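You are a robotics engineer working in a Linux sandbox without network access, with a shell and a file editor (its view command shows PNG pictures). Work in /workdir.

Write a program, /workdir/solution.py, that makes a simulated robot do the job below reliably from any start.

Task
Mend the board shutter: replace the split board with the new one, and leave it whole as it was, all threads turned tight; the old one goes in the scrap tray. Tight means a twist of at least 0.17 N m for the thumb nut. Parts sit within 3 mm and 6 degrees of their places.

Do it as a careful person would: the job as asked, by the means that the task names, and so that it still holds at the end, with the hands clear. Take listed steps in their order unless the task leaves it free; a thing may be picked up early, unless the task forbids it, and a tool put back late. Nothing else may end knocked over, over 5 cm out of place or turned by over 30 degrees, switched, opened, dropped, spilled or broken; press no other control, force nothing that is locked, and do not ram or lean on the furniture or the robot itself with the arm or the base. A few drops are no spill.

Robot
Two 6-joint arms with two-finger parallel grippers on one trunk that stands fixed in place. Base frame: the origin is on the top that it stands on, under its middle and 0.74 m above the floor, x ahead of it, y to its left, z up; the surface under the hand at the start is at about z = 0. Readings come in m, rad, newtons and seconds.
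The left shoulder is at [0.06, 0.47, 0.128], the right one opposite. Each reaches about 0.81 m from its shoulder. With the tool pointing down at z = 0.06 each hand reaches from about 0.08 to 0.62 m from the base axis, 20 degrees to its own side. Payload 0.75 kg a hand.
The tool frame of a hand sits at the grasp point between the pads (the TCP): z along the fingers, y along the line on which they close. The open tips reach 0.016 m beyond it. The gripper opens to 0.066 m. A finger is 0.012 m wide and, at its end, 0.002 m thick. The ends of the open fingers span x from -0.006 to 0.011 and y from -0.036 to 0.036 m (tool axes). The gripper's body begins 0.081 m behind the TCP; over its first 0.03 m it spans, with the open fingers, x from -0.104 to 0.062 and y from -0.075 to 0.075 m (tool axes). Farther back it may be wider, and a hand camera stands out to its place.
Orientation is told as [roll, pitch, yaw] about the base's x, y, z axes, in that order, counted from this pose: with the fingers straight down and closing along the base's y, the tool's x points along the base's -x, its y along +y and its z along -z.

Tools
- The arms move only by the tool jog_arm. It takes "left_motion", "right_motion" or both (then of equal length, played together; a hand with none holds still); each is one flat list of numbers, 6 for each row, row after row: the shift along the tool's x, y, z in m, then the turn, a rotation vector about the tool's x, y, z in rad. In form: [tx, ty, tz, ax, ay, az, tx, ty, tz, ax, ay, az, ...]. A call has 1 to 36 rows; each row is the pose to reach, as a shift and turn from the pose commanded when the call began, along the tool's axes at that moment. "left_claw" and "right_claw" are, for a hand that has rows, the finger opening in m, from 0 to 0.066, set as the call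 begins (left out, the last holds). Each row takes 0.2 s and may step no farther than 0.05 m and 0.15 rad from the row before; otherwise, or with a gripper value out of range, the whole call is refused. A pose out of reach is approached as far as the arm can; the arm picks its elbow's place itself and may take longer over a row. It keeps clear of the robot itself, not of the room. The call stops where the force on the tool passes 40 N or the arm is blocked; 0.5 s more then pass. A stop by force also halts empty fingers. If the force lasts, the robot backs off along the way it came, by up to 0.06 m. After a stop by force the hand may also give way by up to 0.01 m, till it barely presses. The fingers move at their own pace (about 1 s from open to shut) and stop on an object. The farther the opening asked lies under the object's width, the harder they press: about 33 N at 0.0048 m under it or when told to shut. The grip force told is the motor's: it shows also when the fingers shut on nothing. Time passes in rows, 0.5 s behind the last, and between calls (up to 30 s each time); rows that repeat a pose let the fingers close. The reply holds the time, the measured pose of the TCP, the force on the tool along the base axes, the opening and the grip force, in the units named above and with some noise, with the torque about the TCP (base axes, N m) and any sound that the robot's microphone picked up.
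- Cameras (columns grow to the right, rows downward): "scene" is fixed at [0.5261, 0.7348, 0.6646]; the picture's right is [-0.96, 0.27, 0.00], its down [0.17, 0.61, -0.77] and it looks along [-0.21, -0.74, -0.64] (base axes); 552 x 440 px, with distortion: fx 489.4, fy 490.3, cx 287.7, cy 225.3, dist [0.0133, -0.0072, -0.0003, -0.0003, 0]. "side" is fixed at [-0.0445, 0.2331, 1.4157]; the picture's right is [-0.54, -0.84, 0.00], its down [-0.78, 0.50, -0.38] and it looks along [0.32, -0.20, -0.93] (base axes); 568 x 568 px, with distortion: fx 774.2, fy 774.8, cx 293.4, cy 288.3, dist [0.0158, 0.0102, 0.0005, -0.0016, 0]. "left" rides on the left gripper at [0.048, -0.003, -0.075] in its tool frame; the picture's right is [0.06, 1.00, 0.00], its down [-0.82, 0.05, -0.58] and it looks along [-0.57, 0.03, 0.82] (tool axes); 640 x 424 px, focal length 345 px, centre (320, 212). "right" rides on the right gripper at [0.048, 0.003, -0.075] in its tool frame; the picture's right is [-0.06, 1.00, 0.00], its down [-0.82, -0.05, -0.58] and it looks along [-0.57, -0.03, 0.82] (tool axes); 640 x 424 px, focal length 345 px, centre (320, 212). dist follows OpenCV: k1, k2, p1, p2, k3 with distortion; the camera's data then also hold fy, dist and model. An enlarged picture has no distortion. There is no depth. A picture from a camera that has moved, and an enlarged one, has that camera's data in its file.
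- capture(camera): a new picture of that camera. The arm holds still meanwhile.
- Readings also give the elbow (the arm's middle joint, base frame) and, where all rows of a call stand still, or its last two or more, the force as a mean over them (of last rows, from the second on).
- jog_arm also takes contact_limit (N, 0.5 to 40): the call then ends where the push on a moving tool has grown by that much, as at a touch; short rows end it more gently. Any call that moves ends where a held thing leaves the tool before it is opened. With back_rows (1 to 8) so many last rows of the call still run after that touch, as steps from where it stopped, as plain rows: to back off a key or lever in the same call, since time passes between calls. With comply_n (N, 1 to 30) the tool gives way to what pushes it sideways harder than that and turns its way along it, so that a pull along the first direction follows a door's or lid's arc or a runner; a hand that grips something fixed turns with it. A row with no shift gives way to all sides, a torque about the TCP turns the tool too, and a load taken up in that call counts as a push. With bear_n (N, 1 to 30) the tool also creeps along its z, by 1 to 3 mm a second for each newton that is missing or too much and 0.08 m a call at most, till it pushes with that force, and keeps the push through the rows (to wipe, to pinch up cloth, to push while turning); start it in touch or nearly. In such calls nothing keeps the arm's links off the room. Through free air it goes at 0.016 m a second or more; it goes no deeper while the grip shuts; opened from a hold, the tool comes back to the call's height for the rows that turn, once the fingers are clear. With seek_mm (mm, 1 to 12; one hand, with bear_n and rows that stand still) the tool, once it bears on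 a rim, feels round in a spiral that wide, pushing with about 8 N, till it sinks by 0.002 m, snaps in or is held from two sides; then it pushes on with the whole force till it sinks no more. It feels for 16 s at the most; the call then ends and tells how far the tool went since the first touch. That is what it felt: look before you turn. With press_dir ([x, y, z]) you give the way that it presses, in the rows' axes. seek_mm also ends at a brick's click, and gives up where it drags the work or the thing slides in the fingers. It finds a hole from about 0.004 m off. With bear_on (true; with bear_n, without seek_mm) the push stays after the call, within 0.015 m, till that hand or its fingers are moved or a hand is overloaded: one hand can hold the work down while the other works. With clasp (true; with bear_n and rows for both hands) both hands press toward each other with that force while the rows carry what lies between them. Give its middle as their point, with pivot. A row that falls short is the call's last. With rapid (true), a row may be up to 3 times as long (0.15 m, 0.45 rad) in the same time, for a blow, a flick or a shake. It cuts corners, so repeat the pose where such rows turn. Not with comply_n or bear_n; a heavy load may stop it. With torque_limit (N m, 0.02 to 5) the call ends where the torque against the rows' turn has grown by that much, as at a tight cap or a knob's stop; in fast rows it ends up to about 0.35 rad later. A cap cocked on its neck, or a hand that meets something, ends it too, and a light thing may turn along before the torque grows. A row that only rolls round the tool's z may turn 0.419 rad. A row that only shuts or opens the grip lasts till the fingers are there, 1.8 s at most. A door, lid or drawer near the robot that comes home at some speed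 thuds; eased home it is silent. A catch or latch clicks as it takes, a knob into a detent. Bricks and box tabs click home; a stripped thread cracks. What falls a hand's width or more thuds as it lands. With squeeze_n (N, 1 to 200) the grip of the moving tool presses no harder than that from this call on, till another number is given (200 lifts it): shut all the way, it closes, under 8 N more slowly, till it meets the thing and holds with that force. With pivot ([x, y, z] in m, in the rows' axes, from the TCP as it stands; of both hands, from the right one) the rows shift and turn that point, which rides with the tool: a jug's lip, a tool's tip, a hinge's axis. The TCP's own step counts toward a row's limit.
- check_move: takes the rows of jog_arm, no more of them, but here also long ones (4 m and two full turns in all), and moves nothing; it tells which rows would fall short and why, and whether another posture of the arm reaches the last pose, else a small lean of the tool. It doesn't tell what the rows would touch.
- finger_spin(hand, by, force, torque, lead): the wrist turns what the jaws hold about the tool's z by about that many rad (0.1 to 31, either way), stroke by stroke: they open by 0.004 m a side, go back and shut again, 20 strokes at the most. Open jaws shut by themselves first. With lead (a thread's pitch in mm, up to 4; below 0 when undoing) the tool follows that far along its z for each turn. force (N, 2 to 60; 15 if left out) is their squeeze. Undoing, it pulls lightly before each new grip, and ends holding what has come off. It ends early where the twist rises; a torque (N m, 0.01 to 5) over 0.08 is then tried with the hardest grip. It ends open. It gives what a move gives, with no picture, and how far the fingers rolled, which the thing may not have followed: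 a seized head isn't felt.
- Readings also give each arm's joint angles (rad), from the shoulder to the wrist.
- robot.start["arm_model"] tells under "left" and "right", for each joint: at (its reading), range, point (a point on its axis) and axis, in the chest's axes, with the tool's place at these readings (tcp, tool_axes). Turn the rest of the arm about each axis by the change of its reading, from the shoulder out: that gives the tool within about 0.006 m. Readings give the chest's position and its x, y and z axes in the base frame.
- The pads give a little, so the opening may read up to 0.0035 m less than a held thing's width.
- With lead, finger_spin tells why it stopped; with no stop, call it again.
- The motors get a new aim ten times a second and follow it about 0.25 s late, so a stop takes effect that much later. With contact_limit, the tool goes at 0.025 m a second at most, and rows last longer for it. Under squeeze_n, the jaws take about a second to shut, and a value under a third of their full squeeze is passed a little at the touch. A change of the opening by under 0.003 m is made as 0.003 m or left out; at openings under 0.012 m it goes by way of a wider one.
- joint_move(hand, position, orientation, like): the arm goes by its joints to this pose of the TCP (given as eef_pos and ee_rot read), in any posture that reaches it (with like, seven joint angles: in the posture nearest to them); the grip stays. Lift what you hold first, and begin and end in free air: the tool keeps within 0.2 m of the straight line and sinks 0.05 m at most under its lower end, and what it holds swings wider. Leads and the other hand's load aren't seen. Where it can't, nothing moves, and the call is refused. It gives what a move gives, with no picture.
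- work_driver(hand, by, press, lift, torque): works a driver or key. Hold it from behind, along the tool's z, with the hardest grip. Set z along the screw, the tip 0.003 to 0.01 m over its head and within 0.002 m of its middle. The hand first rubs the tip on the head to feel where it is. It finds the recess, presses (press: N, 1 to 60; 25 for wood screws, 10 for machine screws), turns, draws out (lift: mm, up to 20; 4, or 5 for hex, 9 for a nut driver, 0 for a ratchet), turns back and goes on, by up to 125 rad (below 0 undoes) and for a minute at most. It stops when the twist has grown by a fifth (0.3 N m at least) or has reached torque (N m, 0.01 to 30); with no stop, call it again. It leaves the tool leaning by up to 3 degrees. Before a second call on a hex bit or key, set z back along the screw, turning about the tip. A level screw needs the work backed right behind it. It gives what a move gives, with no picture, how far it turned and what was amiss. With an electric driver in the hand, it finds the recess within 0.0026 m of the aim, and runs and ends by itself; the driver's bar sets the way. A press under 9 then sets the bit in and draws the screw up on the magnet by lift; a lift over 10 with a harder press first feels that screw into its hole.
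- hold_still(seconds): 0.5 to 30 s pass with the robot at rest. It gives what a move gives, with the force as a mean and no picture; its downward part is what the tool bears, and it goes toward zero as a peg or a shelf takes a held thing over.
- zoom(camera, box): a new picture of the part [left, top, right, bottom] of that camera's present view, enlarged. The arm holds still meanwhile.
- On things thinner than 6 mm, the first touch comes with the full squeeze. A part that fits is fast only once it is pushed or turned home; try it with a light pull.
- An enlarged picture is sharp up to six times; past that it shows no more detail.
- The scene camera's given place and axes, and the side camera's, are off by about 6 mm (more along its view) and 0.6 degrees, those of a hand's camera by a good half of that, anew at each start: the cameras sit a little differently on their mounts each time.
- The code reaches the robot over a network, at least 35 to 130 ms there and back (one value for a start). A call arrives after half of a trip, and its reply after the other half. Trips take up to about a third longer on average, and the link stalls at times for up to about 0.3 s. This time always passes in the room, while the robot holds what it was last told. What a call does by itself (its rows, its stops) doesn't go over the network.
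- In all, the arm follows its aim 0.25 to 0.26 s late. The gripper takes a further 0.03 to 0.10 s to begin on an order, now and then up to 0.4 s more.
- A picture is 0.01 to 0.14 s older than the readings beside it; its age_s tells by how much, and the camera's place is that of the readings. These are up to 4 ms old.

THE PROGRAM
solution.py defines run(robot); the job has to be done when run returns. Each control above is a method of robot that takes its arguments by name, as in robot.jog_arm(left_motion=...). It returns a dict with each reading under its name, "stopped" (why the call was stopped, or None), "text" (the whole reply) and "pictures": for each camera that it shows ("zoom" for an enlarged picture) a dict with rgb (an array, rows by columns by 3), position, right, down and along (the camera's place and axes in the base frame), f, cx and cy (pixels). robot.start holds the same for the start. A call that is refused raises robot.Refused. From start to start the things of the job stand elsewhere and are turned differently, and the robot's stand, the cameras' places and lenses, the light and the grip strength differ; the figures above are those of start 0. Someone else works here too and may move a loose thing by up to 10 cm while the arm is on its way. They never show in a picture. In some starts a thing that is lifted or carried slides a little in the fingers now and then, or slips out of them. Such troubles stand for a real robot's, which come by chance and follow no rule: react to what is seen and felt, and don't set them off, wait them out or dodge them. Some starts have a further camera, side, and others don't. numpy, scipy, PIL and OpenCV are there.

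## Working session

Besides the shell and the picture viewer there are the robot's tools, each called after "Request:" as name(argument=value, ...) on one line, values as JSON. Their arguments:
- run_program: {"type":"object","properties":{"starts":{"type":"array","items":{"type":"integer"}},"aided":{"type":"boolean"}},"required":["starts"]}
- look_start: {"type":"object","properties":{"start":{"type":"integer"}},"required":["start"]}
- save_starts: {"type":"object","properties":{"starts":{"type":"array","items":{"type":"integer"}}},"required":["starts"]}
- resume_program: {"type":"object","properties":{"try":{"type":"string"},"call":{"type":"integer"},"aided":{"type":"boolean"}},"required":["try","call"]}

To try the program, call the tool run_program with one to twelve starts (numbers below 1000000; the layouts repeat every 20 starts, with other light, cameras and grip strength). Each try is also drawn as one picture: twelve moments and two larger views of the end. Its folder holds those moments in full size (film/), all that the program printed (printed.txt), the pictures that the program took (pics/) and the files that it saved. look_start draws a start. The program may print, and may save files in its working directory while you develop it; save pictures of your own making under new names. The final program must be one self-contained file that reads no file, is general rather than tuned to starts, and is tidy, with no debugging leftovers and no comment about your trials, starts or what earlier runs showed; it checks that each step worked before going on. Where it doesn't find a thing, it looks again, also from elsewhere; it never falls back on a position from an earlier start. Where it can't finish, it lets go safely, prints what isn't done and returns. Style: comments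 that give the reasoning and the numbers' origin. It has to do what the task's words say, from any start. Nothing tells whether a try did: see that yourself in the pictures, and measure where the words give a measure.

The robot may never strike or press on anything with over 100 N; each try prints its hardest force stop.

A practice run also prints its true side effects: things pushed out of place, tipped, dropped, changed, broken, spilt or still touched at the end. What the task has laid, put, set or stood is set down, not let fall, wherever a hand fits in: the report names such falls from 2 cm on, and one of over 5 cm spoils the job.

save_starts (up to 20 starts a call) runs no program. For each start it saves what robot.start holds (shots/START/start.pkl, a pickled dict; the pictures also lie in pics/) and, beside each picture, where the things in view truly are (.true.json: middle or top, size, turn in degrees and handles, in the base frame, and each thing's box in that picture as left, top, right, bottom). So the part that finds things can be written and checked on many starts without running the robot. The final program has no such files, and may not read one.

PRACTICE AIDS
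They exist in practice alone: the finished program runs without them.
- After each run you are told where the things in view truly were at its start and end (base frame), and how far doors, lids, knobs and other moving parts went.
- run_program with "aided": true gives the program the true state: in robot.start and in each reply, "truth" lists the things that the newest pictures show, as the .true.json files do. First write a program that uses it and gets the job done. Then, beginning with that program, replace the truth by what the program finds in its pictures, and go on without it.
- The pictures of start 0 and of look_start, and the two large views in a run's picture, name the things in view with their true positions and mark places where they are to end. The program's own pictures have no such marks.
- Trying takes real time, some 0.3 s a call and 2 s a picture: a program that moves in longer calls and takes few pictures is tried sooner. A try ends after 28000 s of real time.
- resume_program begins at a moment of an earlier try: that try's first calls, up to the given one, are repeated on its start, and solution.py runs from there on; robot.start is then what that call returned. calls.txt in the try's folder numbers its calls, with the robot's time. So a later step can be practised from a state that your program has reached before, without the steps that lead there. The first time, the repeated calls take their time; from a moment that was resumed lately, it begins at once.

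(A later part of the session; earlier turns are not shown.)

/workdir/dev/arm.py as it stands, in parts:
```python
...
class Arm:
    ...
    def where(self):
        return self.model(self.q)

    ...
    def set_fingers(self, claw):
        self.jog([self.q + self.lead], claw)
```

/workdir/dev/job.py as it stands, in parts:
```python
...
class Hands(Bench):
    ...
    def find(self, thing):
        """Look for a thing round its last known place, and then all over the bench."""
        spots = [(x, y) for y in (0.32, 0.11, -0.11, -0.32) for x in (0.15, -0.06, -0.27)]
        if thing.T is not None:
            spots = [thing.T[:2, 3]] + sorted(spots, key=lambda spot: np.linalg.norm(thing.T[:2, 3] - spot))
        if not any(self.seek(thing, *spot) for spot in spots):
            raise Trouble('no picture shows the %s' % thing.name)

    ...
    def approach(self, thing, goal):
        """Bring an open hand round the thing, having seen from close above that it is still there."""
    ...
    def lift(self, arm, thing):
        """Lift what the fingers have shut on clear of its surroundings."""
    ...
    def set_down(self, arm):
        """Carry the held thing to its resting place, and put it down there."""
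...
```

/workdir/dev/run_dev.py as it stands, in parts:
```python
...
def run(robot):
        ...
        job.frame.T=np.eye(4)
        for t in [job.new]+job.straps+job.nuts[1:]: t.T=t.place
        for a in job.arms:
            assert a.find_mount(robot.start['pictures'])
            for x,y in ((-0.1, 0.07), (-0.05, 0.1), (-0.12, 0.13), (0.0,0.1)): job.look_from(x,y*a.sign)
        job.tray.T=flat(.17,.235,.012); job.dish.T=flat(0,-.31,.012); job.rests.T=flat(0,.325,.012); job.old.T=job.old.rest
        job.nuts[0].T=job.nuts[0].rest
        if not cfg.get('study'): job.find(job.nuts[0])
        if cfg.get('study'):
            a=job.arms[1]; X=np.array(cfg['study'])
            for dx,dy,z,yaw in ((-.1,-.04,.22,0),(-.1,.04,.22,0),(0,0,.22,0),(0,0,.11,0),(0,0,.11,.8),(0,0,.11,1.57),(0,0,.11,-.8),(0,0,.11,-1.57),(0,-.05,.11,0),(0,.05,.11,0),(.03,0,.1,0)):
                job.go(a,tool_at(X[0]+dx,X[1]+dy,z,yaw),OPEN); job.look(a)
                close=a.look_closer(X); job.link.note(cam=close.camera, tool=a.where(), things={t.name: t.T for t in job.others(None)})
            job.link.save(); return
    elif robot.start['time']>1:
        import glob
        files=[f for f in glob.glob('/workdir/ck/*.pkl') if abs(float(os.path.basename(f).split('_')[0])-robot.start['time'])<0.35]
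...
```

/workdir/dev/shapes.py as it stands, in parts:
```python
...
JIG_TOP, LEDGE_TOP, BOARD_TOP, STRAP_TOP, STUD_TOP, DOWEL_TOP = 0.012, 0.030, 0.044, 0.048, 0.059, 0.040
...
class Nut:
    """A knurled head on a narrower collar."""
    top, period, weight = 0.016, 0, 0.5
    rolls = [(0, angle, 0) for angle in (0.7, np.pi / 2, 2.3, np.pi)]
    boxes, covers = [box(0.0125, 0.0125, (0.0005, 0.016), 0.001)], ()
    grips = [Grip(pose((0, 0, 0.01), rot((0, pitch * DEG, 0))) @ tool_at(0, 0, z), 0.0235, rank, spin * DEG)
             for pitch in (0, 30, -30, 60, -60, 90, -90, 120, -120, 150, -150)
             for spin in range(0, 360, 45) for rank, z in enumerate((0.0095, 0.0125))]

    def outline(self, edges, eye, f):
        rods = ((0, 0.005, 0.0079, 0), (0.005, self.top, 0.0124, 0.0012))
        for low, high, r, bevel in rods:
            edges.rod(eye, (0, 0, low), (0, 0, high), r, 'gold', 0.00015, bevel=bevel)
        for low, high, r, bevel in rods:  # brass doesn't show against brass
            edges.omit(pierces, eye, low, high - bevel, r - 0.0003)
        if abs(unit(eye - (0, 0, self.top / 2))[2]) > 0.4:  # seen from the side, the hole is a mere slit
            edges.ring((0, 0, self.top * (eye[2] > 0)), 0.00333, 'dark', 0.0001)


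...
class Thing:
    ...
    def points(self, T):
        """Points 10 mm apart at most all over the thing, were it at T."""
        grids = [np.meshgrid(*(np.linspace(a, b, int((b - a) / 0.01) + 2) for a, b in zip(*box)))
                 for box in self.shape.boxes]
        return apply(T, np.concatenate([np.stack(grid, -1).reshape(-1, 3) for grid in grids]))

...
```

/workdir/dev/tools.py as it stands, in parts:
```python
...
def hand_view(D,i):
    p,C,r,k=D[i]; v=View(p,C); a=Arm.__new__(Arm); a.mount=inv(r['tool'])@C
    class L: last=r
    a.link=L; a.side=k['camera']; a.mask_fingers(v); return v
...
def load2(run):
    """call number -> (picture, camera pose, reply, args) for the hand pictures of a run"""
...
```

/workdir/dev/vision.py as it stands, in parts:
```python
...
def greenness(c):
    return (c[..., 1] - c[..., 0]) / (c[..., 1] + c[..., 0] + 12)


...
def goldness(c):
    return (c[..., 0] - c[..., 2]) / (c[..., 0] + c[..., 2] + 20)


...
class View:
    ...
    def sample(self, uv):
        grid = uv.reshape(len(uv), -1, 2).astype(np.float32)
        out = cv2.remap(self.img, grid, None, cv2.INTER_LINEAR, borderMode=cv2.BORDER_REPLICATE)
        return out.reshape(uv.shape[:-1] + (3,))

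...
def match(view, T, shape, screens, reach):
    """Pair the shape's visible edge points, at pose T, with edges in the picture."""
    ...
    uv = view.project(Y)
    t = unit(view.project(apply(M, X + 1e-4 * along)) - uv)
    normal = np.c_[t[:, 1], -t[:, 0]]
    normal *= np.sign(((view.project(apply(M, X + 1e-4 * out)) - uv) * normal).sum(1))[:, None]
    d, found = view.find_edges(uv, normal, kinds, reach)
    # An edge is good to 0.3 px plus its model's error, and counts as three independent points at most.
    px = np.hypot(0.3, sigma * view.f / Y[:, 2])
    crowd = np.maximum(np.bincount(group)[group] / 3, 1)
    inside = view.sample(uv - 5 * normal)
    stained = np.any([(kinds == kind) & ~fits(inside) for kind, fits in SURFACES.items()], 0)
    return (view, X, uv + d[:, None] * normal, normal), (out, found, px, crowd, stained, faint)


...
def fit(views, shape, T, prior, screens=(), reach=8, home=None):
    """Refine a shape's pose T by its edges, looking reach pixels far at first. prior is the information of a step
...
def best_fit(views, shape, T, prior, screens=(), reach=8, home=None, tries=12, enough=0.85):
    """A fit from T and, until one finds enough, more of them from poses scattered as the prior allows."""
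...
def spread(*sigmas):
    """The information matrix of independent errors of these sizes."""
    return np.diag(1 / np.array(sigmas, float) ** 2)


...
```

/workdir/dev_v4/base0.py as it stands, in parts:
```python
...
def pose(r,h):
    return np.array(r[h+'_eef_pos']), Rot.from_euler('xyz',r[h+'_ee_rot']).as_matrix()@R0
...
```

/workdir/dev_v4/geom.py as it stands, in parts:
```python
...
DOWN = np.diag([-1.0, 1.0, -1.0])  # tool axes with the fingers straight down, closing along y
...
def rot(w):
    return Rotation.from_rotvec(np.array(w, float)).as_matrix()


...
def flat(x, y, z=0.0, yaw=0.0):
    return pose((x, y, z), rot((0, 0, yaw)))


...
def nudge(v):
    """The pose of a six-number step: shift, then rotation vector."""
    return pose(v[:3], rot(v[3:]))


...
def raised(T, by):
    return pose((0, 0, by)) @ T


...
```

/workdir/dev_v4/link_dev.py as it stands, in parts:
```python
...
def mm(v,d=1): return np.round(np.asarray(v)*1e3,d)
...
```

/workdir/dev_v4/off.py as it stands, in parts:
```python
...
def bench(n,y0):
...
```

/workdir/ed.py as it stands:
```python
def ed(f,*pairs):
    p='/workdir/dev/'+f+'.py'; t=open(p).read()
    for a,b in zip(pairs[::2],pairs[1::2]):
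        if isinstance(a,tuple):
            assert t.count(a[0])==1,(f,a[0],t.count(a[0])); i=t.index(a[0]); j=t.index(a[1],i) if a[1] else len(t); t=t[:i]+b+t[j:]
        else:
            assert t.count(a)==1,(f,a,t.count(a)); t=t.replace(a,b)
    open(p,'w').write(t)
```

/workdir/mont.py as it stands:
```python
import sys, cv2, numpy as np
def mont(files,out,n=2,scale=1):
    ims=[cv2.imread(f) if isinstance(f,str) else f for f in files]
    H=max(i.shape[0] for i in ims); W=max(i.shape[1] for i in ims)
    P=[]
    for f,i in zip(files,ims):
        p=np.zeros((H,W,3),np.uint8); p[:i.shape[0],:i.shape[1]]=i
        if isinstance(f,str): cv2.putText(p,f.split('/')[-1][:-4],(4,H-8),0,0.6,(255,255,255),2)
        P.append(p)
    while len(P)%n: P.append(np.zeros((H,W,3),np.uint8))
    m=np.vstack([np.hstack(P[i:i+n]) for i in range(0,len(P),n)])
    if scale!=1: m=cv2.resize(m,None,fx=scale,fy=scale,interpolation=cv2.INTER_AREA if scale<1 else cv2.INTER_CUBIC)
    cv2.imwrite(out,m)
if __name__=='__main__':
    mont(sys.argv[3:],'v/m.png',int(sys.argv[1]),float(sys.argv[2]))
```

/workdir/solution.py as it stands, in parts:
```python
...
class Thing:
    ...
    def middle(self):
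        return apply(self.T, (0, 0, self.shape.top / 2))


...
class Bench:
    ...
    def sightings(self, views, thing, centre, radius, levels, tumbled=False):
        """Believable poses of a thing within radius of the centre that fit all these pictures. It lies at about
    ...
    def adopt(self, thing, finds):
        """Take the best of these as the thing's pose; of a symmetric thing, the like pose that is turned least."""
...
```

```bash
cd /workdir; P=runs/031_start52/pics; python3 mont.py 2 1.2 $P/ov_030_confirm_near_right_nut.jpg $P/ov_038_look.jpg $P/ov_039_close.jpg $P/ov_043_look.jpg $P/ov_049_confirm_near_right_nut.jpg $P/ov_056_scan3_near_right_nut.jpg
```

```text
[ WARN:0@0.006] global loadsave.cpp:275 findDecoder imread_('runs/031_start52/pics/ov_030_confirm_near_right_nut.jpg'): can't open/read file: check file path/integrity
[ WARN:0@0.006] global loadsave.cpp:275 findDecoder imread_('runs/031_start52/pics/ov_038_look.jpg'): can't open/read file: check file path/integrity
[ WARN:0@0.006] global loadsave.cpp:275 findDecoder imread_('runs/031_start52/pics/ov_039_close.jpg'): can't open/read file: check file path/integrity
[ WARN:0@0.006] global loadsave.cpp:275 findDecoder imread_('runs/031_start52/pics/ov_043_look.jpg'): can't open/read file: check file path/integrity
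[ WARN:0@0.006] global loadsave.cpp:275 findDecoder imread_('runs/031_start52/pics/ov_049_confirm_near_right_nut.jpg'): can't open/read file: check file path/integrity
[ WARN:0@0.006] global loadsave.cpp:275 findDecoder imread_('runs/031_start52/pics/ov_056_scan3_near_right_nut.jpg'): can't open/read file: check file path/integrity
Traceback (most recent call last):
  File "/workdir/mont.py", line 15, in <module>
    mont(sys.argv[3:],'v/m.png',int(sys.argv[1]),float(sys.argv[2]))
    ~~~~^^^^^^^^^^^^^^^^^^^^^^^^^^^^^^^^^^^^^^^^^^^^^^^^^^^^^^^^^^^^
  File "/workdir/mont.py", line 4, in mont
    H=max(i.shape[0] for i in ims); W=max(i.shape[1] for i in ims)
  File "/workdir/mont.py", line 4, in <genexpr>
    H=max(i.shape[0] for i in ims); W=max(i.shape[1] for i in ims)
          ^^^^^^^
AttributeError: 'NoneType' object has no attribute 'shape'
```

View /workdir/v/m.png

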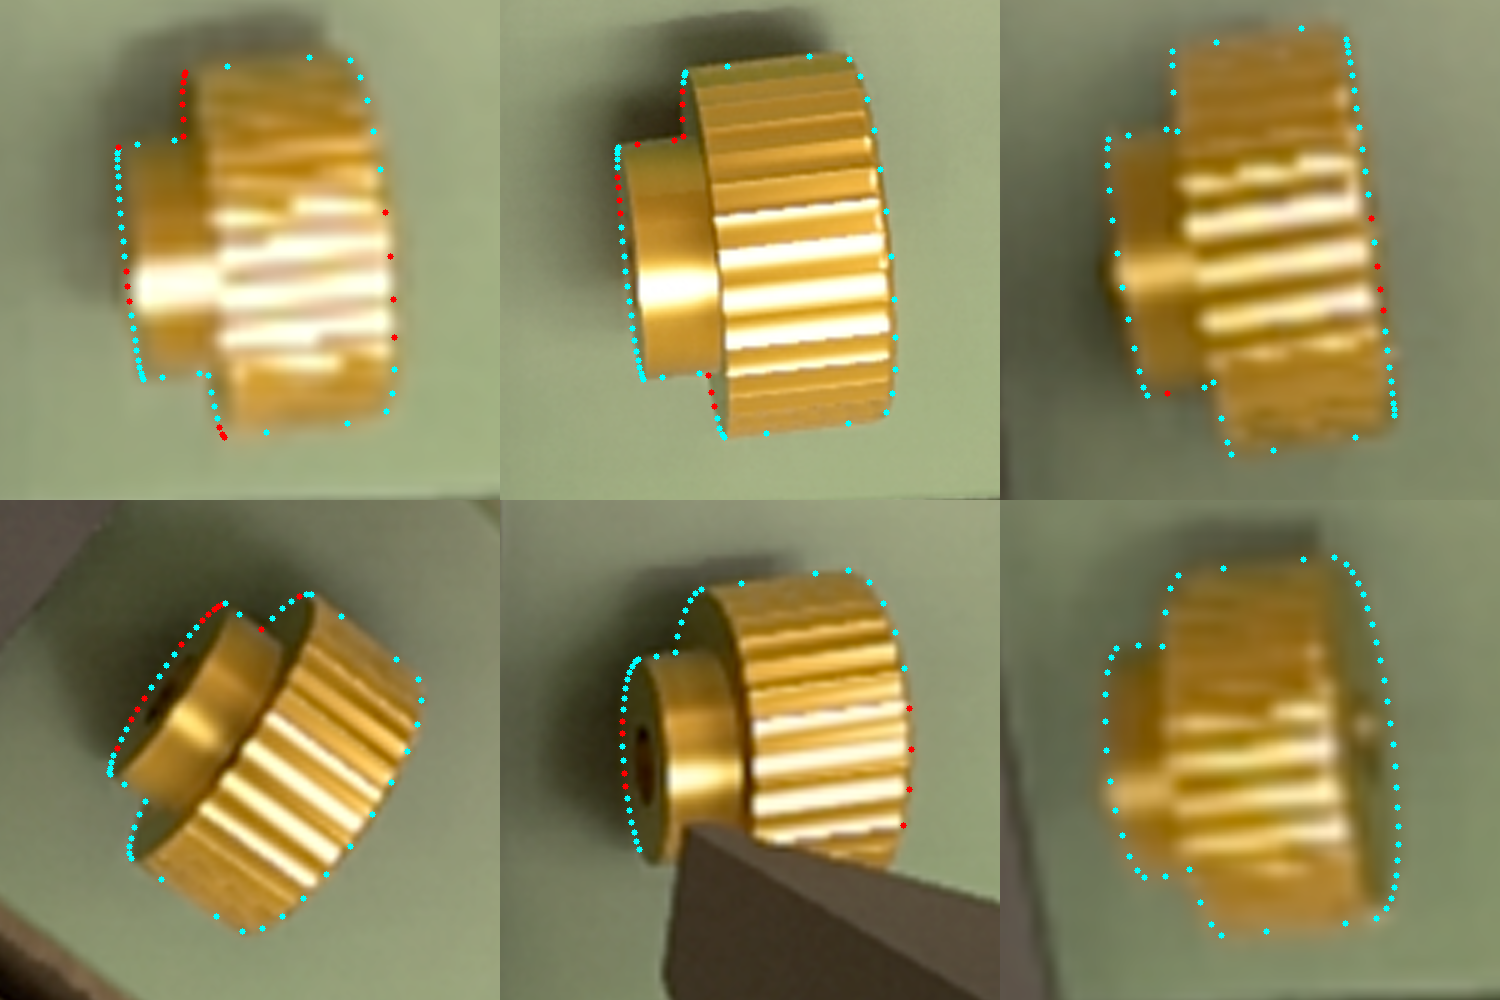

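```bash
cd /workdir; P=runs/031_start52; python3 mont.py 2 1.2 $P/ov_030_confirm_near_right_nut.jpg $P/ov_038_look.jpg $P/ov_039_close.jpg $P/ov_043_look.jpg $P/ov_049_confirm_near_right_nut.jpg $P/ov_056_scan3_near_right_nut.jpg
```

```text
(no output)
```

View /workdir/v/m.png

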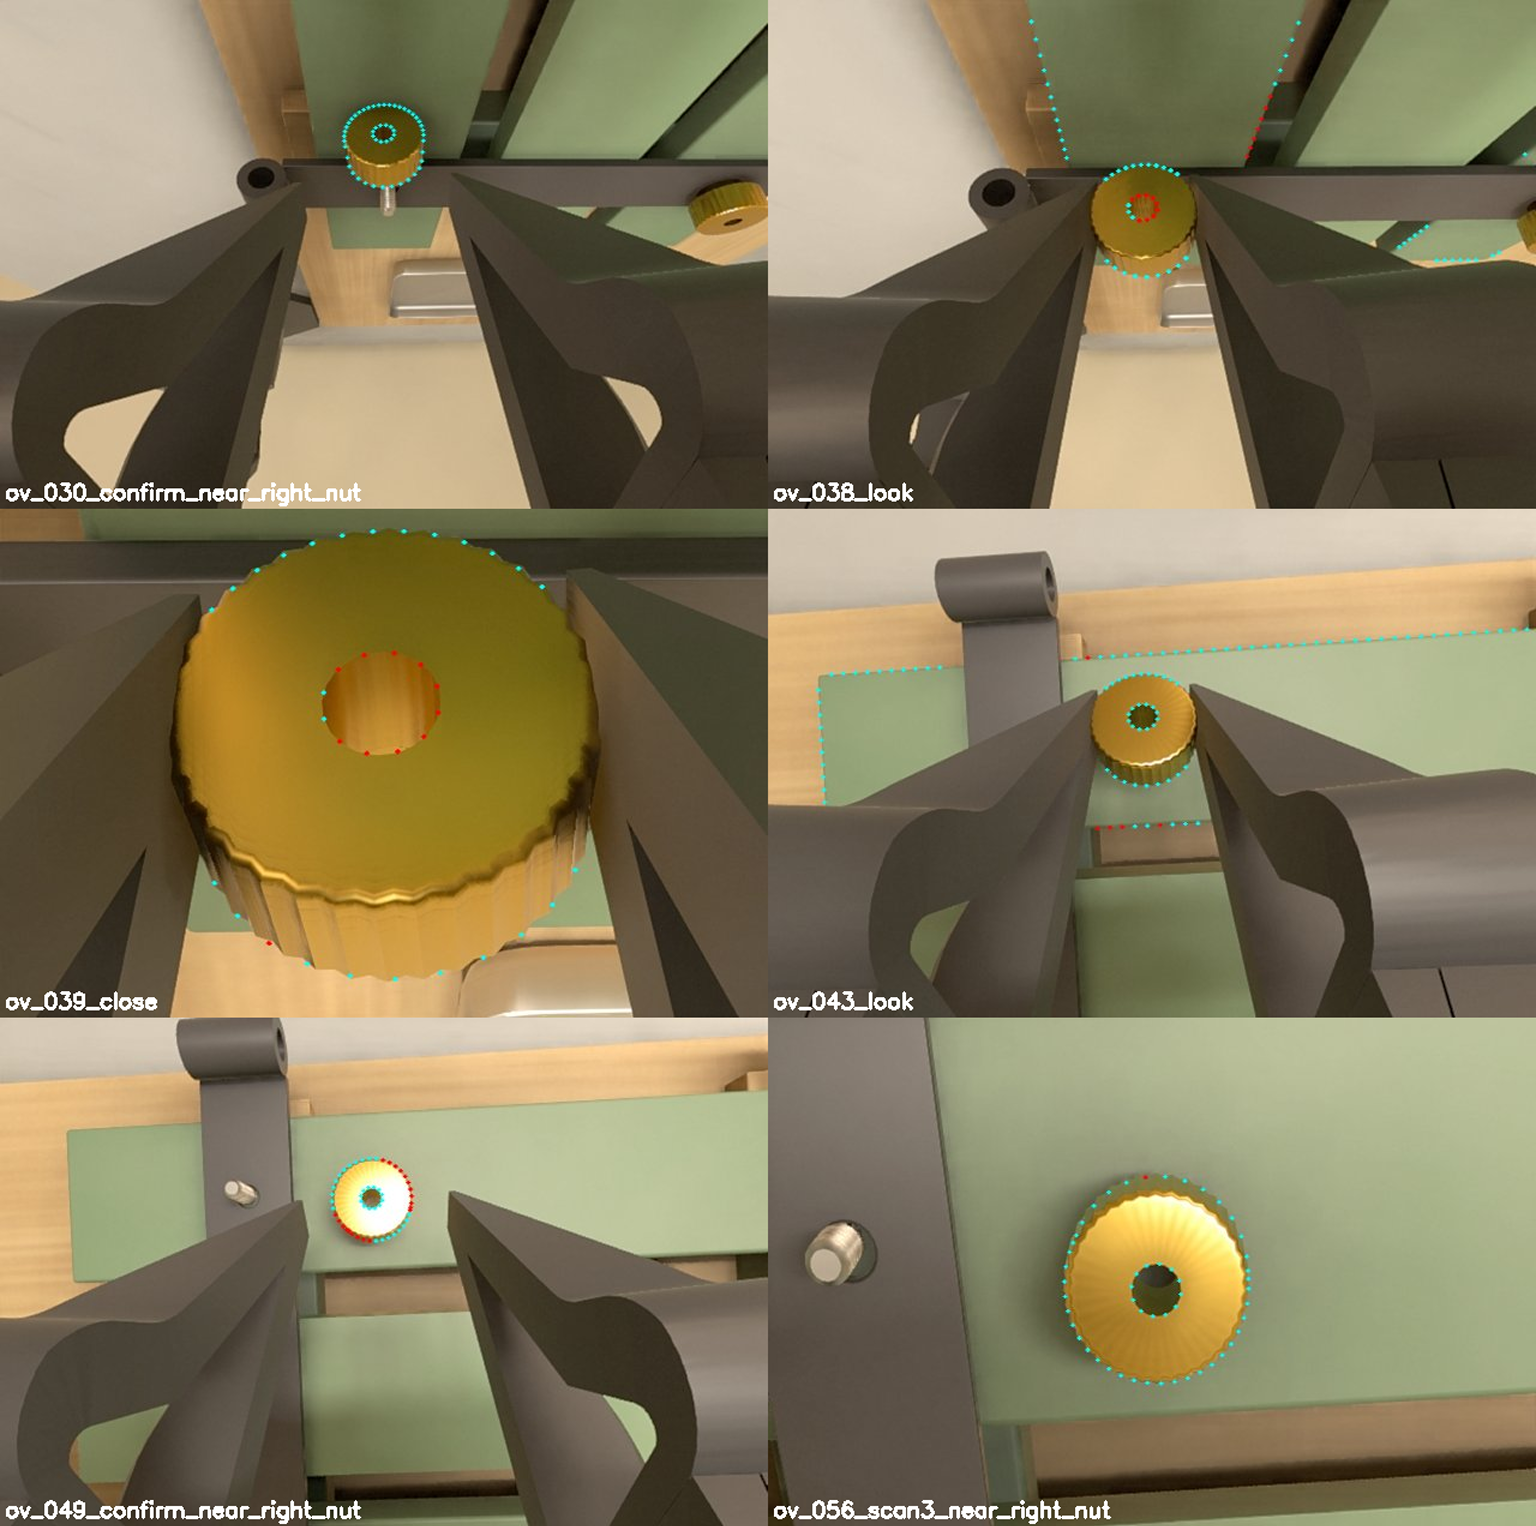

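```bash
cd /workdir; cat > /tmp/a.py <<'E'
from ed import ed
ed('vision',
'''    inside = view.sample(uv - 5 * normal)
''','''    inside = view.sample(uv - 5 * normal)
    faint |= (kinds == 'gold') & (inside.mean(-1) > 190)  # glare washes the colour out
''')
ed('shapes','120, -120, 150, -150)','120, -120, 142, -142)')
s=open('dev/run_dev.py').read()
s=s.replace("""        if cfg.get('study'):""","""        if cfg.get('flip'):
            nut=job.nuts[0]; spot=nut.spot; nut.spot=spot@pose((0,0,.016),DOWN); land=job.landing
            def landing(thing,goal,hold):
                H=land(thing,goal,hold); return raised(H,BOARD_TOP-thing.points(H@hold)[:,2].min())
            job.landing=landing
            arm=job.approach(nut,nut.rest); arm.set_fingers(0); job.lift(arm,nut); job.set_down(arm)
            nut.spot=spot; job.landing=land; job.find(nut)
        if cfg.get('study'):""")
open('dev/run_dev.py','w').write(s)
E
python3 - < /tmp/a.py; cat > /tmp/a.py <<'E'
from nut2 import *
D,log=load2('031_start52')
T=flat(-.0652,-.061,.044)
for c in (49,51,53,55,56):
    v=hand_view(D,c); F=best_fit([v],Nut(),T,spread(0.005, 0.005, 0.003, 0.02, 0.02, 0.03),(),15); print(c,'%.2f'%F.share,F.count,int(F.least),F.stained)
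E
python3 - < /tmp/a.py; echo '{"until":99,"fresh":52,"step":14,"y0":-0.055,"flip":1}' > dev/cfg.json; ./mk dev
```

```text
49 0.94 34 15 9
51 0.81 42 20 3
53 0.85 44 19 0
55 0.94 49 22 6
56 0.94 49 22 0
1767 lines dev
```

Request:
resume_program(try="028_start52", call=485)

```text
start 52: the program ran to its end; ended at 1378 s after 146 calls; force stops 0; side effects: none; picture: runs/032_start52/film.png
truly, at the start (base frame, m): new board middle [0.471, -0.275, 0.031], turned -90.0 degrees; strap hinge middle [0.289, 0.05, 0.053], turned -90.0 degrees; strap hinge middle [0.289, -0.16, 0.053], turned -90.0 degrees; thumb nut middle [0.229, 0.05, 0.056], turned -90.0 degrees; thumb nut middle [0.371, 0.05, 0.056], turned -90.0 degrees; thumb nut middle [0.229, -0.16, 0.056], turned -90.0 degrees; thumb nut middle [0.371, -0.16, 0.056], turned -90.0 degrees; split board middle [0.3, -0.055, 0.037], turned -90.0 degrees; scrap top [0.47, 0.18, 0.016], turned -90.0 degrees; board shutter middle [0.3, -0.055, 0.036], turned -90.0 degrees; repair jig board middle [0.346, -0.055, 0.012], turned -90.0 degrees; nut dish middle [0.3, -0.365, 0.019], turned -90.0 degrees; scrap tray middle [0.47, 0.18, 0.027], turned -90.0 degrees; leaflet middle [0.626, -0.055, 0.133], turned -90.0 degrees
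truly, at the end (base frame, m): new board middle [0.3, -0.054, 0.037], turned -90.0 degrees; strap hinge middle [0.288, 0.051, 0.053], turned -90.0 degrees; strap hinge middle [0.289, -0.158, 0.053], turned -90.0 degrees; thumb nut middle [0.229, 0.051, 0.056], turned -126.0 degrees; thumb nut middle [0.371, 0.051, 0.056], turned -126.0 degrees; thumb nut middle [0.228, -0.159, 0.056], turned 10.0 degrees; thumb nut middle [0.37, -0.159, 0.056], turned -127.0 degrees; split board middle [0.473, 0.182, 0.023], turned -90.0 degrees; scrap top [0.47, 0.18, 0.016], turned -90.0 degrees; nut dish middle [0.3, -0.365, 0.019], turned -90.0 degrees; scrap tray middle [0.47, 0.18, 0.027], turned -90.0 degrees; board shutter middle [0.3, -0.054, 0.036], turned -90.0 degrees; repair jig board middle [0.346, -0.055, 0.012], turned -90.0 degrees
done at 1378.2
```

```bash
cd /workdir; grep -v "fix \|stroke\|carried\|hover" runs/032_start52/out.txt | cut -c1-170
```

```text
4 t1050 mount left 0.94 85 [ 3.2  0.4 -2.  -1.4 -2.7  4.5]
12 t1065 mount right 0.97 87 [-2.5 -1.6  0.8  1.5  2.1 -2.7]
27 t1090   scan near right nut [('0.96', 149, 62, -73.0, -79.0, 55.0, 90), ('0.96', 149, 62, -73.0, -79.0, 55.0, 90), ('0.95', 148, 62, -73.0, -79.0, 55.0, 90)]
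28 t1090   scan near right nut [('0.88', 182, 73, -73.0, -78.0, 56.0, 91), ('0.88', 182, 73, -73.0, -78.0, 56.0, 91), ('0.88', 181, 72, -73.0, -78.0, 56.0, 91)]
28 t1090 FOUND near right nut [  -72.9   -78.4    55.6 -1288.1  1175.9  1267.9]
28 t1090   chose right cost 7.04 grip 120 [8.2 0.  5.3] lean 29 60 room 5.9
30 t1106   confirm near right nut 0.95 52 change [ 0.6  0.1 -0.1  4.1 -3.9 -0. ] at [  -73.    -78.6    55.  -1282.1  1175.2  1266.9]
35 t1112 at near right nut [-0.6 -0.5 -0.1  0.1 -1.2  3. ] [-0.6 -1.8 -0.8]
37 t1116 lifted near right nut by 20.5 [-73.1 -74.1  82.5] 0.0223 33.1 [ 1.   0.  -0.9]
38 t1116   hold near right nut 1.00 26 change [-1.5 -0.1  0.2 -0.8  0.5  1.3] slide [ 0.6 -0.1  0.4 -0.8  0.5  1.3] gap 0.0223
40 t1120   hold near right nut 1.00 26 change [ 0.1 -0.  -0.2  0.6  0.6 -1. ] slide [ 0.7 -0.1  0.2 -0.2  1.1  0.3] gap 0.0223
42 t1123   hold near right nut 1.00 26 change [ 0.  -0.   0.   0.5  0.1 -1. ] slide [ 0.7 -0.1  0.3  0.4  1.1 -0.7] gap 0.0223
44 t1128 down [-75.9 -60.4  62.5] short 6.2 [-1.8 -3.4  9.3]
52 t1141   scan near right nut [('0.98', 153, 71, -72.0, -62.0, 60.0, 177), ('0.98', 153, 71, -72.0, -62.0, 60.0, 177), ('0.98', 153, 71, -72.0, -62.0, 60.0, 177)]
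53 t1141   scan near right nut [('0.94', 195, 90, -72.0, -61.0, 59.0, 179), ('0.94', 195, 90, -72.0, -61.0, 59.0, 178), ('0.94', 195, 90, -72.0, -61.0, 59.0, 178)]
53 t1141 FOUND near right nut [ -71.9  -61.1   59.  2931.2 1107.   -33.7]
53 t1141 ===== 14 fit and tighten the near right nut cpu 32
53 t1141   chose right cost 16.99 grip 175 [-7.7  0.   0.1] lean 37 142 room 1.9
55 t1160   confirm near right nut 0.86 12 change [-0.4 -0.4  1.  -0.4 -0.4 -0. ] at [ -72.6  -61.1   58.  2930.7 1106.8  -34. ]
61 t1170   scan near right nut [('0.96', 150, 70, -72.0, -61.0, 59.0, 178), ('0.96', 150, 70, -72.0, -61.0, 59.0, 178), ('0.96', 150, 70, -72.0, -61.0, 59.0, 178)]
62 t1170   scan near right nut [('0.96', 200, 91, -72.0, -61.0, 59.0, 180), ('0.96', 200, 91, -72.0, -61.0, 59.0, 180), ('0.96', 200, 91, -72.0, -61.0, 59.0, 180)]
62 t1170 FOUND near right nut [  -72.4   -61.3    59.3 -2985.1   977.6     2.5]
62 t1170   chose right cost 16.62 grip 170 [-5.8  0.   2.5] lean 38 142 room 0.2
64 t1188   confirm near right nut 0.95 18 change [-0.4 -0.   0.5 -1.   2.4 -0. ] at [ -72.7  -61.    58.8 2984.4 -977.4    0.7]
70 t1199   scan near right nut [('0.96', 149, 70, -72.0, -62.0, 60.0, 177), ('0.96', 149, 70, -72.0, -62.0, 60.0, 177), ('0.96', 149, 70, -72.0, -62.0, 60.0, 177)]
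71 t1199   scan near right nut [('0.78', 163, 79, -73.0, -62.0, 60.0, 175), ('0.78', 163, 79, -73.0, -62.0, 60.0, 175), ('0.78', 163, 79, -73.0, -62.0, 60.0, 175)]
71 t1199 FOUND near right nut [  -73.1   -62.1    60.1 -1680.3  2565.1    74.6]
71 t1199   chose right cost 16.01 grip 160 [-5.8  0.   2.5] lean 33 142 room 0.9
73 t1218   confirm near right nut 0.86 42 change [ 0.1 -0.   0.4 -1.7  9.3 -0. ] at [  -73.1   -62.2    59.8 -1685.3  2572.5    69.2]
78 t1226 at near right nut [-0.4  0.7 -0.6 -0.7 -2.  -2.9] [1.6 3.4 0.5]
80 t1229 lifted near right nut by 19.3 [-70.6 -57.7  74.7] 0.0239 33.0 [-0.5  0.7 -1.4]
81 t1229   hold near right nut 0.80 28 change [ 0.1  0.  -0.4  0.1  0.8  0.1] slide [0.1 0.  1.  0.1 0.8 0.1] gap 0.0239
82 t1229   hold near right nut 0.66 25 change [-0.2 -0.1  0.3 -0.6 -0.7 -0.3] slide [-0.  -0.1  1.3 -0.5  0.1 -0.2] gap 0.0239
82 t1229   hold near right nut 1.00 26 change [-0.1 -0.   0.4  0.5 81.7 -0. ] slide [ 0.2 -0.   1.3  0.6 82.5  0.1] gap 0.0239
82 t1229 ODD hold
84 t1234   hold near right nut 0.51 17 change [-0.2 -0.   0.5  0.  -0.7  0.1] slide [-0.1 -0.   1.9  0.7 81.9  0.1] gap 0.0239
84 t1234   hold near right nut 0.51 17 change [ -0.2  -0.    0.4   1.8 -13.6   0.1] slide [-0.1 -0.1  1.8  2.4 68.9  0.3] gap 0.0239
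87 t1241 down [-75.5 -59.9  67. ] short 6.6 [-0.8 -2.7  4.7]
90 t1244   confirm near right nut 0.00 0 change [ 0.  0.  0.  0.  0. -0.] at [  -78.4   -60.     61.5     0.      0.  -3107. ]
90 t1244 NOT CONFIRMED near right nut
96 t1253   scan near right nut [('0.87', 80, 34, -170.0, -50.0, 20.0, 175), ('0.87', 79, 35, -169.0, -50.0, 1.0, 4), ('0.87', 79, 34, -169.0, -50.0, 1.0, 4)]
97 t1253   scan near right nut [('0.88', 80, 36, -169.0, -50.0, 1.0, 4), ('0.88', 80, 36, -169.0, -50.0, 1.0, 4), ('0.87', 80, 34, -170.0, -50.0, 20.0, 175)]
97 t1253 FOUND near right nut [-168.5  -50.1    0.7    0.     0.     0. ]
97 t1253   chose right cost 0.05 grip 0 [ 0.   0.  19.5] lean 0 0 room 4.2
99 t1266   confirm near right nut 0.96 50 change [ 0.6 -0.9 -2.3  1.3  0.  -0. ] at [-167.9  -51.    -1.7    1.3    0.    -0. ]
102 t1271 at near right nut [ 0.5  0.   0.   4.1  1.  -0. ] [-1.3 -1.7  0.4]
104 t1275 lifted near right nut by 38.2 [-167.8  -50.7   52.1] 0.0222 33.2 [-0.3 -0.2 -0.8]
105 t1275   hold near right nut 0.94 30 change [-0.1 -0.1 -0.6 -0.1  0.4  0.1] slide [ 0.1 -0.1 -0.6 -0.1  0.4  0.1] gap 0.0222
107 t1282   hold near right nut 0.97 31 change [-0.1 -0.1  0.2  0.7  1.7  0.1] slide [-0.  -0.1 -0.4  0.6  2.1  0.2] gap 0.0222
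108 t1282   hold near right nut 0.84 31 change [ 0.2  0.1 -0.5 -1.  -3.3 -0.1] slide [ 0.2 -0.1 -0.9 -0.4 -1.3  0.1] gap 0.0222
115 t1292 PRESSED near right nut 0 [  0.3  -0.5  -5.8 -12.7   4.9   6.6] [0.4 0.7 0.5]
137 t1365    ! jog_arm stopped in row 14 (right hand): the torque grew by the amount asked; the commanded pose is now the measured one
140 t1368 tight near right nut 
 [[433 482 534]
 [ 32  33  31]
 [270 350 360]
 [222 222 222]
 [  3   3   7]]
144 t1373   confirm near right nut 0.98 51 change [ 0.3 -0.1 -0.3 -1.1 -0.7 -0. ] at [ -70.7 -105.1   47.7   -1.1   -0.7   -0. ]
```

```bash
cd /workdir; P=runs/032_start52; grep -n "^8[0-9] \|^9[0] " $P/out.txt | cut -c1-150 | grep -v hold; python3 mont.py 2 1.0 $P/ov_055_confirm*.jpg $P/ov_073_confirm*.jpg $P/ov_081_look.jpg $P/ov_084_look.jpg $P/ov_090_look.jpg $P/ov_092_look.jpg
```

```text
61:80 t1229 lifted near right nut by 19.3 [-70.6 -57.7  74.7] 0.0239 33.0 [-0.5  0.7 -1.4]
63:81 t1229   fix right 0.77 20 px 5.2 surprise [0.7 0.1 0.3] [ 0.5  0.8 -1.5] at [-70.6 -57.7  74.7]
67:83 t1234 carried near right nut 16 of 16 [-73.3 -59.6  92.1] 0.0239 [-0.4  1.6  1. ]
70:84 t1234   fix right 0.38 26 px 6.2 surprise [0.7 0.3 0.4] [-1.4  0.3 -1.4] at [-73.3 -59.6  92.1]
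71:84 t1234   fix right 0.37 25 px 19.4 surprise [1.3 2.1 1.4] [ -3.5   9.3 -13.8] at [-73.3 -59.6  92.1]
72:86 t1239 hover [ 0.4 -0.5  0.1] [ 0.9 -1.3  2.6]
73:87 t1241 down [-75.5 -59.9  67. ] short 6.6 [-0.8 -2.7  4.7]
74:90 t1244   fix right 0.68 108 px 8.0 surprise [0.  0.5 0.4] [-0.2 -0.8 -0.9] at [-99.3 -60.7  98.6]
75:90 t1244   confirm near right nut 0.00 0 change [ 0.  0.  0.  0.  0. -0.] at [  -78.4   -60.     61.5     0.      0.  -3107. ]
76:90 t1244 NOT CONFIRMED near right nut
```

View /workdir/v/m.png

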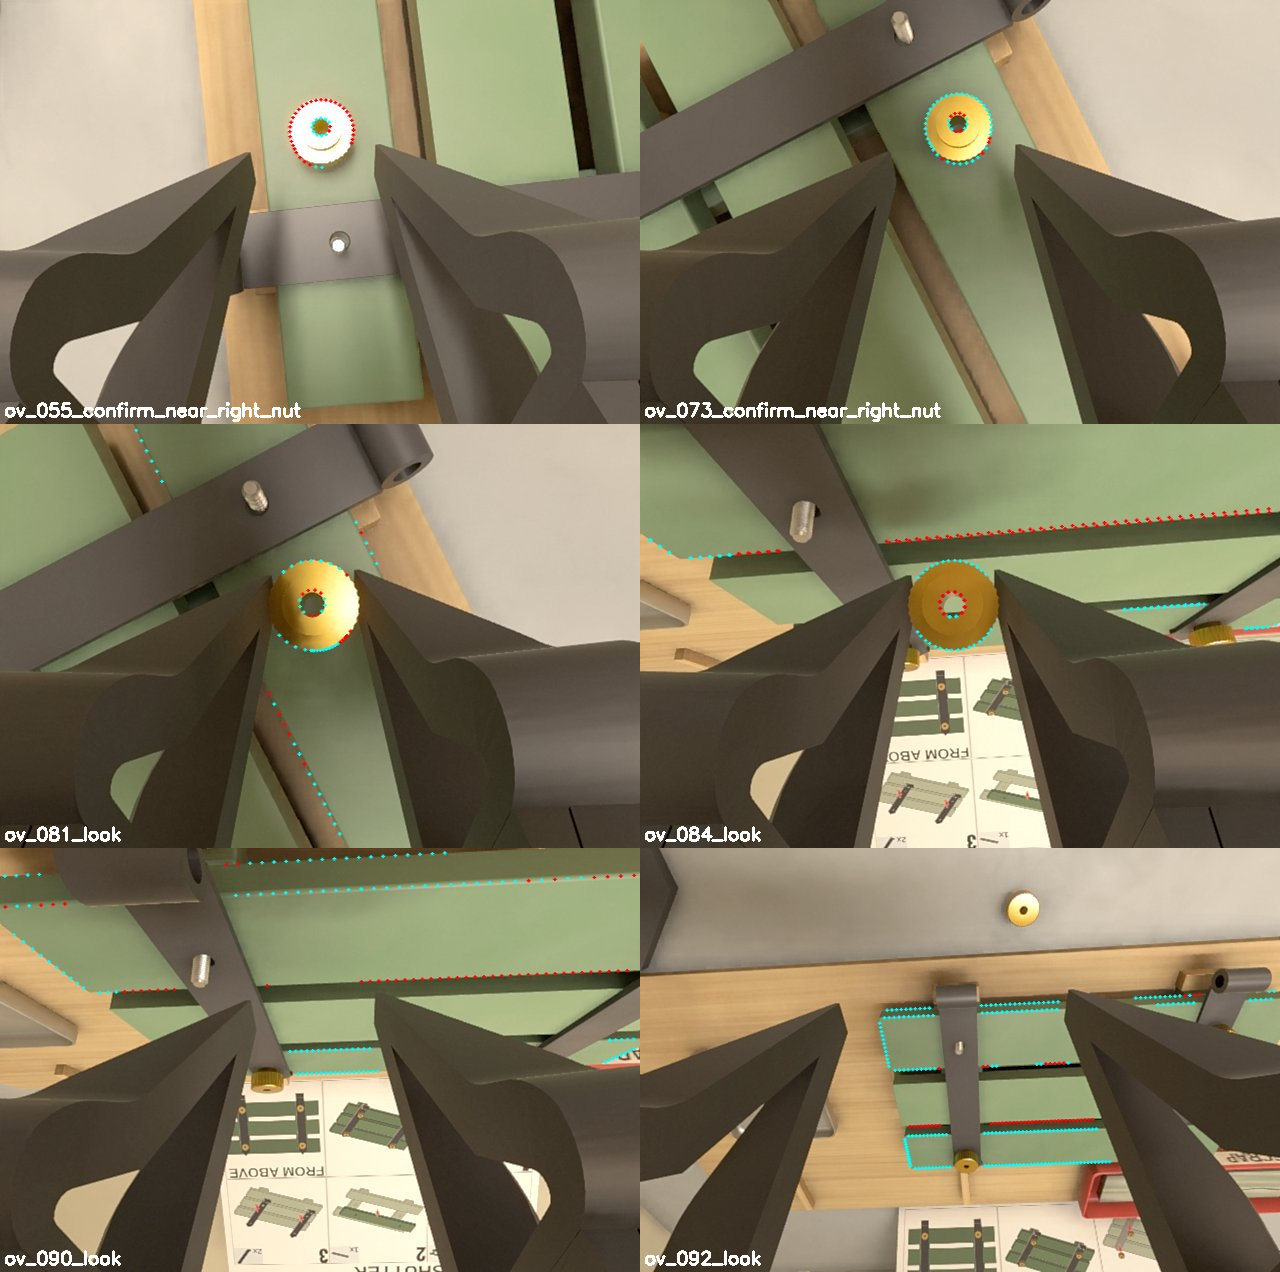

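```bash
cd /workdir; cat > /tmp/a.py <<'E'
from ed import ed
ed('vision',
'''    faint |= (kinds == 'gold') & (inside.mean(-1) > 190)  # glare washes the colour out
''','',
'''# For each kind of edge''','''def glare(c):
    """Over 0 only for what is nearly white, as brass is where it mirrors the lamp."""
    return np.maximum(c.mean(-1) - 170, 0)


# For each kind of edge''',
"""'gold': [(goldness, 0.1)],""","""'gold': [(goldness, 0.1), (glare, 20)],""",
"""(goldness(c) > np.where(greenness(c) > -0.07, 0.3, 0.45)) & (greenness(c) > -0.35),""",
"""(goldness(c) > np.where(greenness(c) > -0.07, 0.3, 0.45)) & (greenness(c) > -0.35) | (glare(c) > 20),""")
E
python3 - < /tmp/a.py; cat > /tmp/a.py <<'E'
from nut2 import *
import re
D,log=load2('031_start52')
T=flat(-.0652,-.061,.044); pr=spread(0.005, 0.005, 0.003, 0.02, 0.02, 0.03)
for c in (49,51,53,55,56):
    v=hand_view(D,c); F=best_fit([v],Nut(),T,pr,(),15); print(c,'%.2f'%F.share,F.count,int(F.least),F.stained,mm(F.T[:3,3]))
D,log=load2('032_start52')
T=pose((-.0727,-.0615,.060),DOWN)
for c in (55,64,73):
    v=hand_view(D,c); F=best_fit([v],Nut(),T,pr,(),15); print(c,'%.2f'%F.share,F.count,int(F.least),F.stained,mm(F.T[:3,3]))
D,log=load2('030_start52')
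T0=pose((-0.0741,-0.0704,0.0564))@flat(0,0,0,np.pi/2+.08)@pose(R=rot((0,np.pi/2,0)))@pose((0,0,-.008))
print([(c,round(float(F.share),2),int(F.stained)) for c in D if c>=23 for F in [fit([hand_view(D,c)],Nut(),T0,pr,(),8)]])
for run in ['025_start35','025_start37','025_start40','025_start42','025_start44','024_start130','024_start102','024_start141']:
    D,log=load2(run); txt=open(f'runs/{run}/out.txt').read().split('\n')
    res=[]
    for l in txt:
        m=re.match(r'(\d+) t\d+\s+confirm (\w+ \w+ nut) (\S+) (\d+) .* at \[(.*)\]',l)
        if not m: continue
        c=int(m[1]); T=nudge(np.array(m[5].split(),float)*1e-3); v=hand_view(D,c)
        B=best_fit([v],Nut(),T,pr,(),15)
        res.append([float(m[3]),B.share,B.count,B.stained,*((B.T-T)[:3,3]*1e3)])
    res=np.array(res); print(run,len(res),res.min(0).round(2),res.max(0).round(2),'glare px %.3f'%np.mean([(glare(hand_view(D,c).img)>20).mean() for c in list(D)[::8]]))
E
python3 - < /tmp/a.py
```

```text
49 0.83 43 19 0 [-66.4 -61.4  40.6]
51 0.81 42 20 3 [-64.2 -60.   43.1]
53 0.85 44 19 0 [-63.8 -61.5  42.5]
55 0.94 49 22 1 [-64.7 -61.1  41.5]
56 0.94 49 22 0 [-65.3 -60.7  43.2]
55 0.88 46 20 0 [-72.8 -61.6  60.6]
64 0.94 49 22 0 [-72.9 -61.3  60.4]
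73 1.00 52 24 0 [-72.9 -61.6  59.5]
[(23, 0.91, 7), (24, 0.79, 1), (26, 1.0, 7), (27, 1.0, 0), (29, 0.96, 3), (30, 1.0, 4), (32, 0.94, 0), (33, 1.0, 0), (35, 0.79, 0), (36, 0.82, 1), (38, 0.95, 4), (39, 0.96, 1), (41, 1.0, 0), (42, 0.98, 0), (44, 1.0, 0), (45, 1.0, 0), (47, 0.85, 1), (48, 0.98, 2), (50, 0.98, 0), (51, 1.0, 0), (53, 0.98, 1), (54, 0.98, 3)]
025_start35 16 [ 0.92  0.9  47.    0.   -0.21 -0.06 -0.3 ] [ 1.    1.   52.    2.    0.09  0.21  0.65] glare px 0.007
025_start37 16 [ 0.92  0.92 48.    0.   -0.16 -0.06 -0.32] [ 1.    0.98 51.    6.    0.11  0.16  0.46] glare px 0.012
025_start40 16 [ 0.92  0.9  47.    0.   -0.11 -0.08 -0.25] [ 1.    1.   52.    4.    0.09  0.09  0.14] glare px 0.011
025_start42 16 [ 0.92  0.92 48.    0.   -0.35 -0.06 -0.21] [ 1.    1.   52.    2.    0.11  0.16  1.02] glare px 0.006
025_start44 16 [ 0.88  0.87 45.    0.   -0.13 -0.08 -0.82] [ 0.98  0.98 51.    3.    0.24  0.09  0.19] glare px 0.006
024_start130 16 [ 0.87  0.87 45.    0.   -0.08 -0.05 -0.41] [ 1.    0.98 51.    4.    0.13  0.09  0.14] glare px 0.015
024_start102 16 [ 0.92  0.88 46.    0.   -0.09 -0.06 -0.5 ] [ 1.    0.98 51.    3.    0.16  0.09  0.14] glare px 0.010
024_start141 16 [ 0.88  0.88 46.    0.   -0.2  -0.06 -0.38] [ 1.    1.   52.    1.    0.13  0.08  0.39] glare px 0.009
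```

```bash
cd /workdir; cat > /tmp/a.py <<'E'
from nut2 import *
import dev.eyes; dev.eyes.mm=mm
for run in ['026_start23','027_start23']:
    D,log=load2(run); print('=====',run)
    job=bench(0,-0.055); job.link.note=lambda **k: None
    calls=sorted(D)
    for c in calls:
        sc=D[c][2].get('scan')
        if not sc or 'nut' not in sc[0] or sc[1]!=3: continue
        for t in [job.frame,job.old,job.new,job.tray,job.dish,job.rests]+job.straps+job.nuts: t.T=D[c][2]['things'].get(t.name,t.T)
        nut=[n for n in job.nuts if n.name==sc[0]][0]
        cs=calls[calls.index(c)-sc[1]+1:calls.index(c)+1]
        print(cs,mm(sc[2],0),end='')
        V=[hand_view(D,k) for k in cs]
        f=job.sightings(V,nut,*sc[2:])
        if f:
            print('    ---> FOUND',[(round(float(x.share),2),x.count,int(x.stained)) for x in f]); job.adopt(nut,f)
            if c+1 in D and 'zoom' in D[c+1][2]['pictures']:
                m=nut.middle(); print(len(job.sightings(V+[hand_view(D,c+1)],nut,m,0.02,[m[2]-.01],True)))
E
time python3 - < /tmp/a.py | cut -c1-150; ./mk final; grep -n "# dev\|link.say\|link.note\|link.show\|mm(" solution.py | head; awk 'length>120{print FILENAME":"FNR": "length}' solution.py
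```

```text
===== 026_start23
[4, 6, 8] [-71. -60.]  scan near right nut [('0.86', 49, 18, 67.0, -105.0, 48.0, 22), ('0.86', 36, 17, 83.0, -105.0, 56.0, 92), ('0.90', 28, 5, 80.0, 
[13, 15, 17] [  65. -102.]  scan near right nut [('0.56', 109, 51, 233.0, -76.0, 23.0, 87), ('0.53', 99, 44, 240.0, -81.0, 34.0, 176), ('0.53', 98, 47
[19, 21, 23] [ 150. -110.]  scan near right nut [('0.48', 84, 33, 243.0, -85.0, 32.0, 147), ('0.47', 82, 31, 243.0, -85.0, 32.0, 148), ('0.45', 82, 32
[25, 27, 29] [ -60. -110.]  scan near right nut [('0.76', 52, 25, 79.0, -105.0, 50.0, 37), ('0.90', 28, 8, 74.0, -101.0, 50.0, 38), ('0.88', 22, 6, 65
[32, 34, 36] [150. 110.]  scan near right nut [('0.51', 96, 46, 261.0, 86.0, 69.0, 86), ('0.46', 88, 39, 263.0, 87.0, 68.0, 88), ('0.45', 87, 40, 265.
[39, 41, 43] [ 150. -320.]  scan near right nut [('0.62', 36, 17, 268.0, -209.0, 50.0, 84), ('0.55', 36, 17, 283.0, -188.0, 36.0, 94), ('0.52', 36, 17
[46, 48, 50] [-60. 110.]  scan near right nut [('0.62', 79, 39, 58.0, 104.0, 62.0, 87), ('0.56', 71, 31, 71.0, 104.0, 59.0, 40), ('0.56', 62, 22, 61.0
[53, 55, 57] [ -60. -320.]  scan near right nut [('0.48', 47, 23, -18.0, -260.0, 21.0, 119), ('0.41', 31, 13, 51.0, -359.0, 28.0, 127), ('0.39', 34, 9
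[59, 61, 63] [-270. -110.]  scan near right nut [('0.61', 75, 32, -327.0, -13.0, 15.0, 99), ('0.60', 79, 32, -328.0, -14.0, 17.0, 98), ('0.60', 71, 29
===== 027_start23
[4, 6, 8] [-71. -60.]  scan near right nut [('0.88', 28, 6, 79.0, -110.0, 48.0, 40), ('0.82', 27, 10, 77.0, -111.0, 49.0, 41), ('0.85', 23, 6, 77.0, -
[10, 12, 14] [ -60. -110.]  scan near right nut [('0.85', 22, 6, 65.0, -111.0, 58.0, 96), ('0.70', 26, 11, 83.0, -107.0, 47.0, 38), ('0.99', 13, 1, 76
[17, 19, 21] [-60. 110.]  scan near right nut [('0.54', 81, 35, 57.0, 104.0, 73.0, 127), ('0.53', 70, 34, 70.0, 99.0, 59.0, 44), ('0.54', 66, 28, 74.0
[24, 26, 28] [-270. -110.]  scan near right nut [('0.92', 92, 38, -322.0, -17.0, 3.0, 50), ('0.75', 92, 36, -324.0, -20.0, 11.0, 85), ('0.75', 91, 36,
    ---> FOUND [(0.92, 92, 4), (0.75, 91, 0), (0.75, 92, 0), (0.69, 77, 1), (0.69, 84, 0)]
  scan near right nut [('0.90', 90, 37, -322.0, -17.0, 3.0, 49), ('0.89', 89, 37, -322.0, -17.0, 3.0, 49), ('0.74', 90, 35, -325.0, -19.0, 9.0, 86)]
4
[33, 35, 37] [-323.  -18.]  scan near right nut [('0.95', 142, 58, -322.0, -18.0, 3.0, 51), ('0.95', 142, 59, -322.0, -18.0, 3.0, 51), ('0.87', 146, 5
    ---> FOUND [(0.95, 142, 4), (0.95, 142, 4), (0.87, 146, 0), (0.76, 136, 0), (0.76, 136, 0)]
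  scan near right nut [('0.79', 158, 63, -325.0, -19.0, 8.0, 51), ('0.79', 158, 64, -325.0, -19.0, 8.0, 51), ('0.79', 158, 64, -325.0, -19.0, 8.0, 51)
4
1680 lines final
solution.py:179: 123
real	2m18.944s
user	2m18.942s
sys	0m0.172s
```

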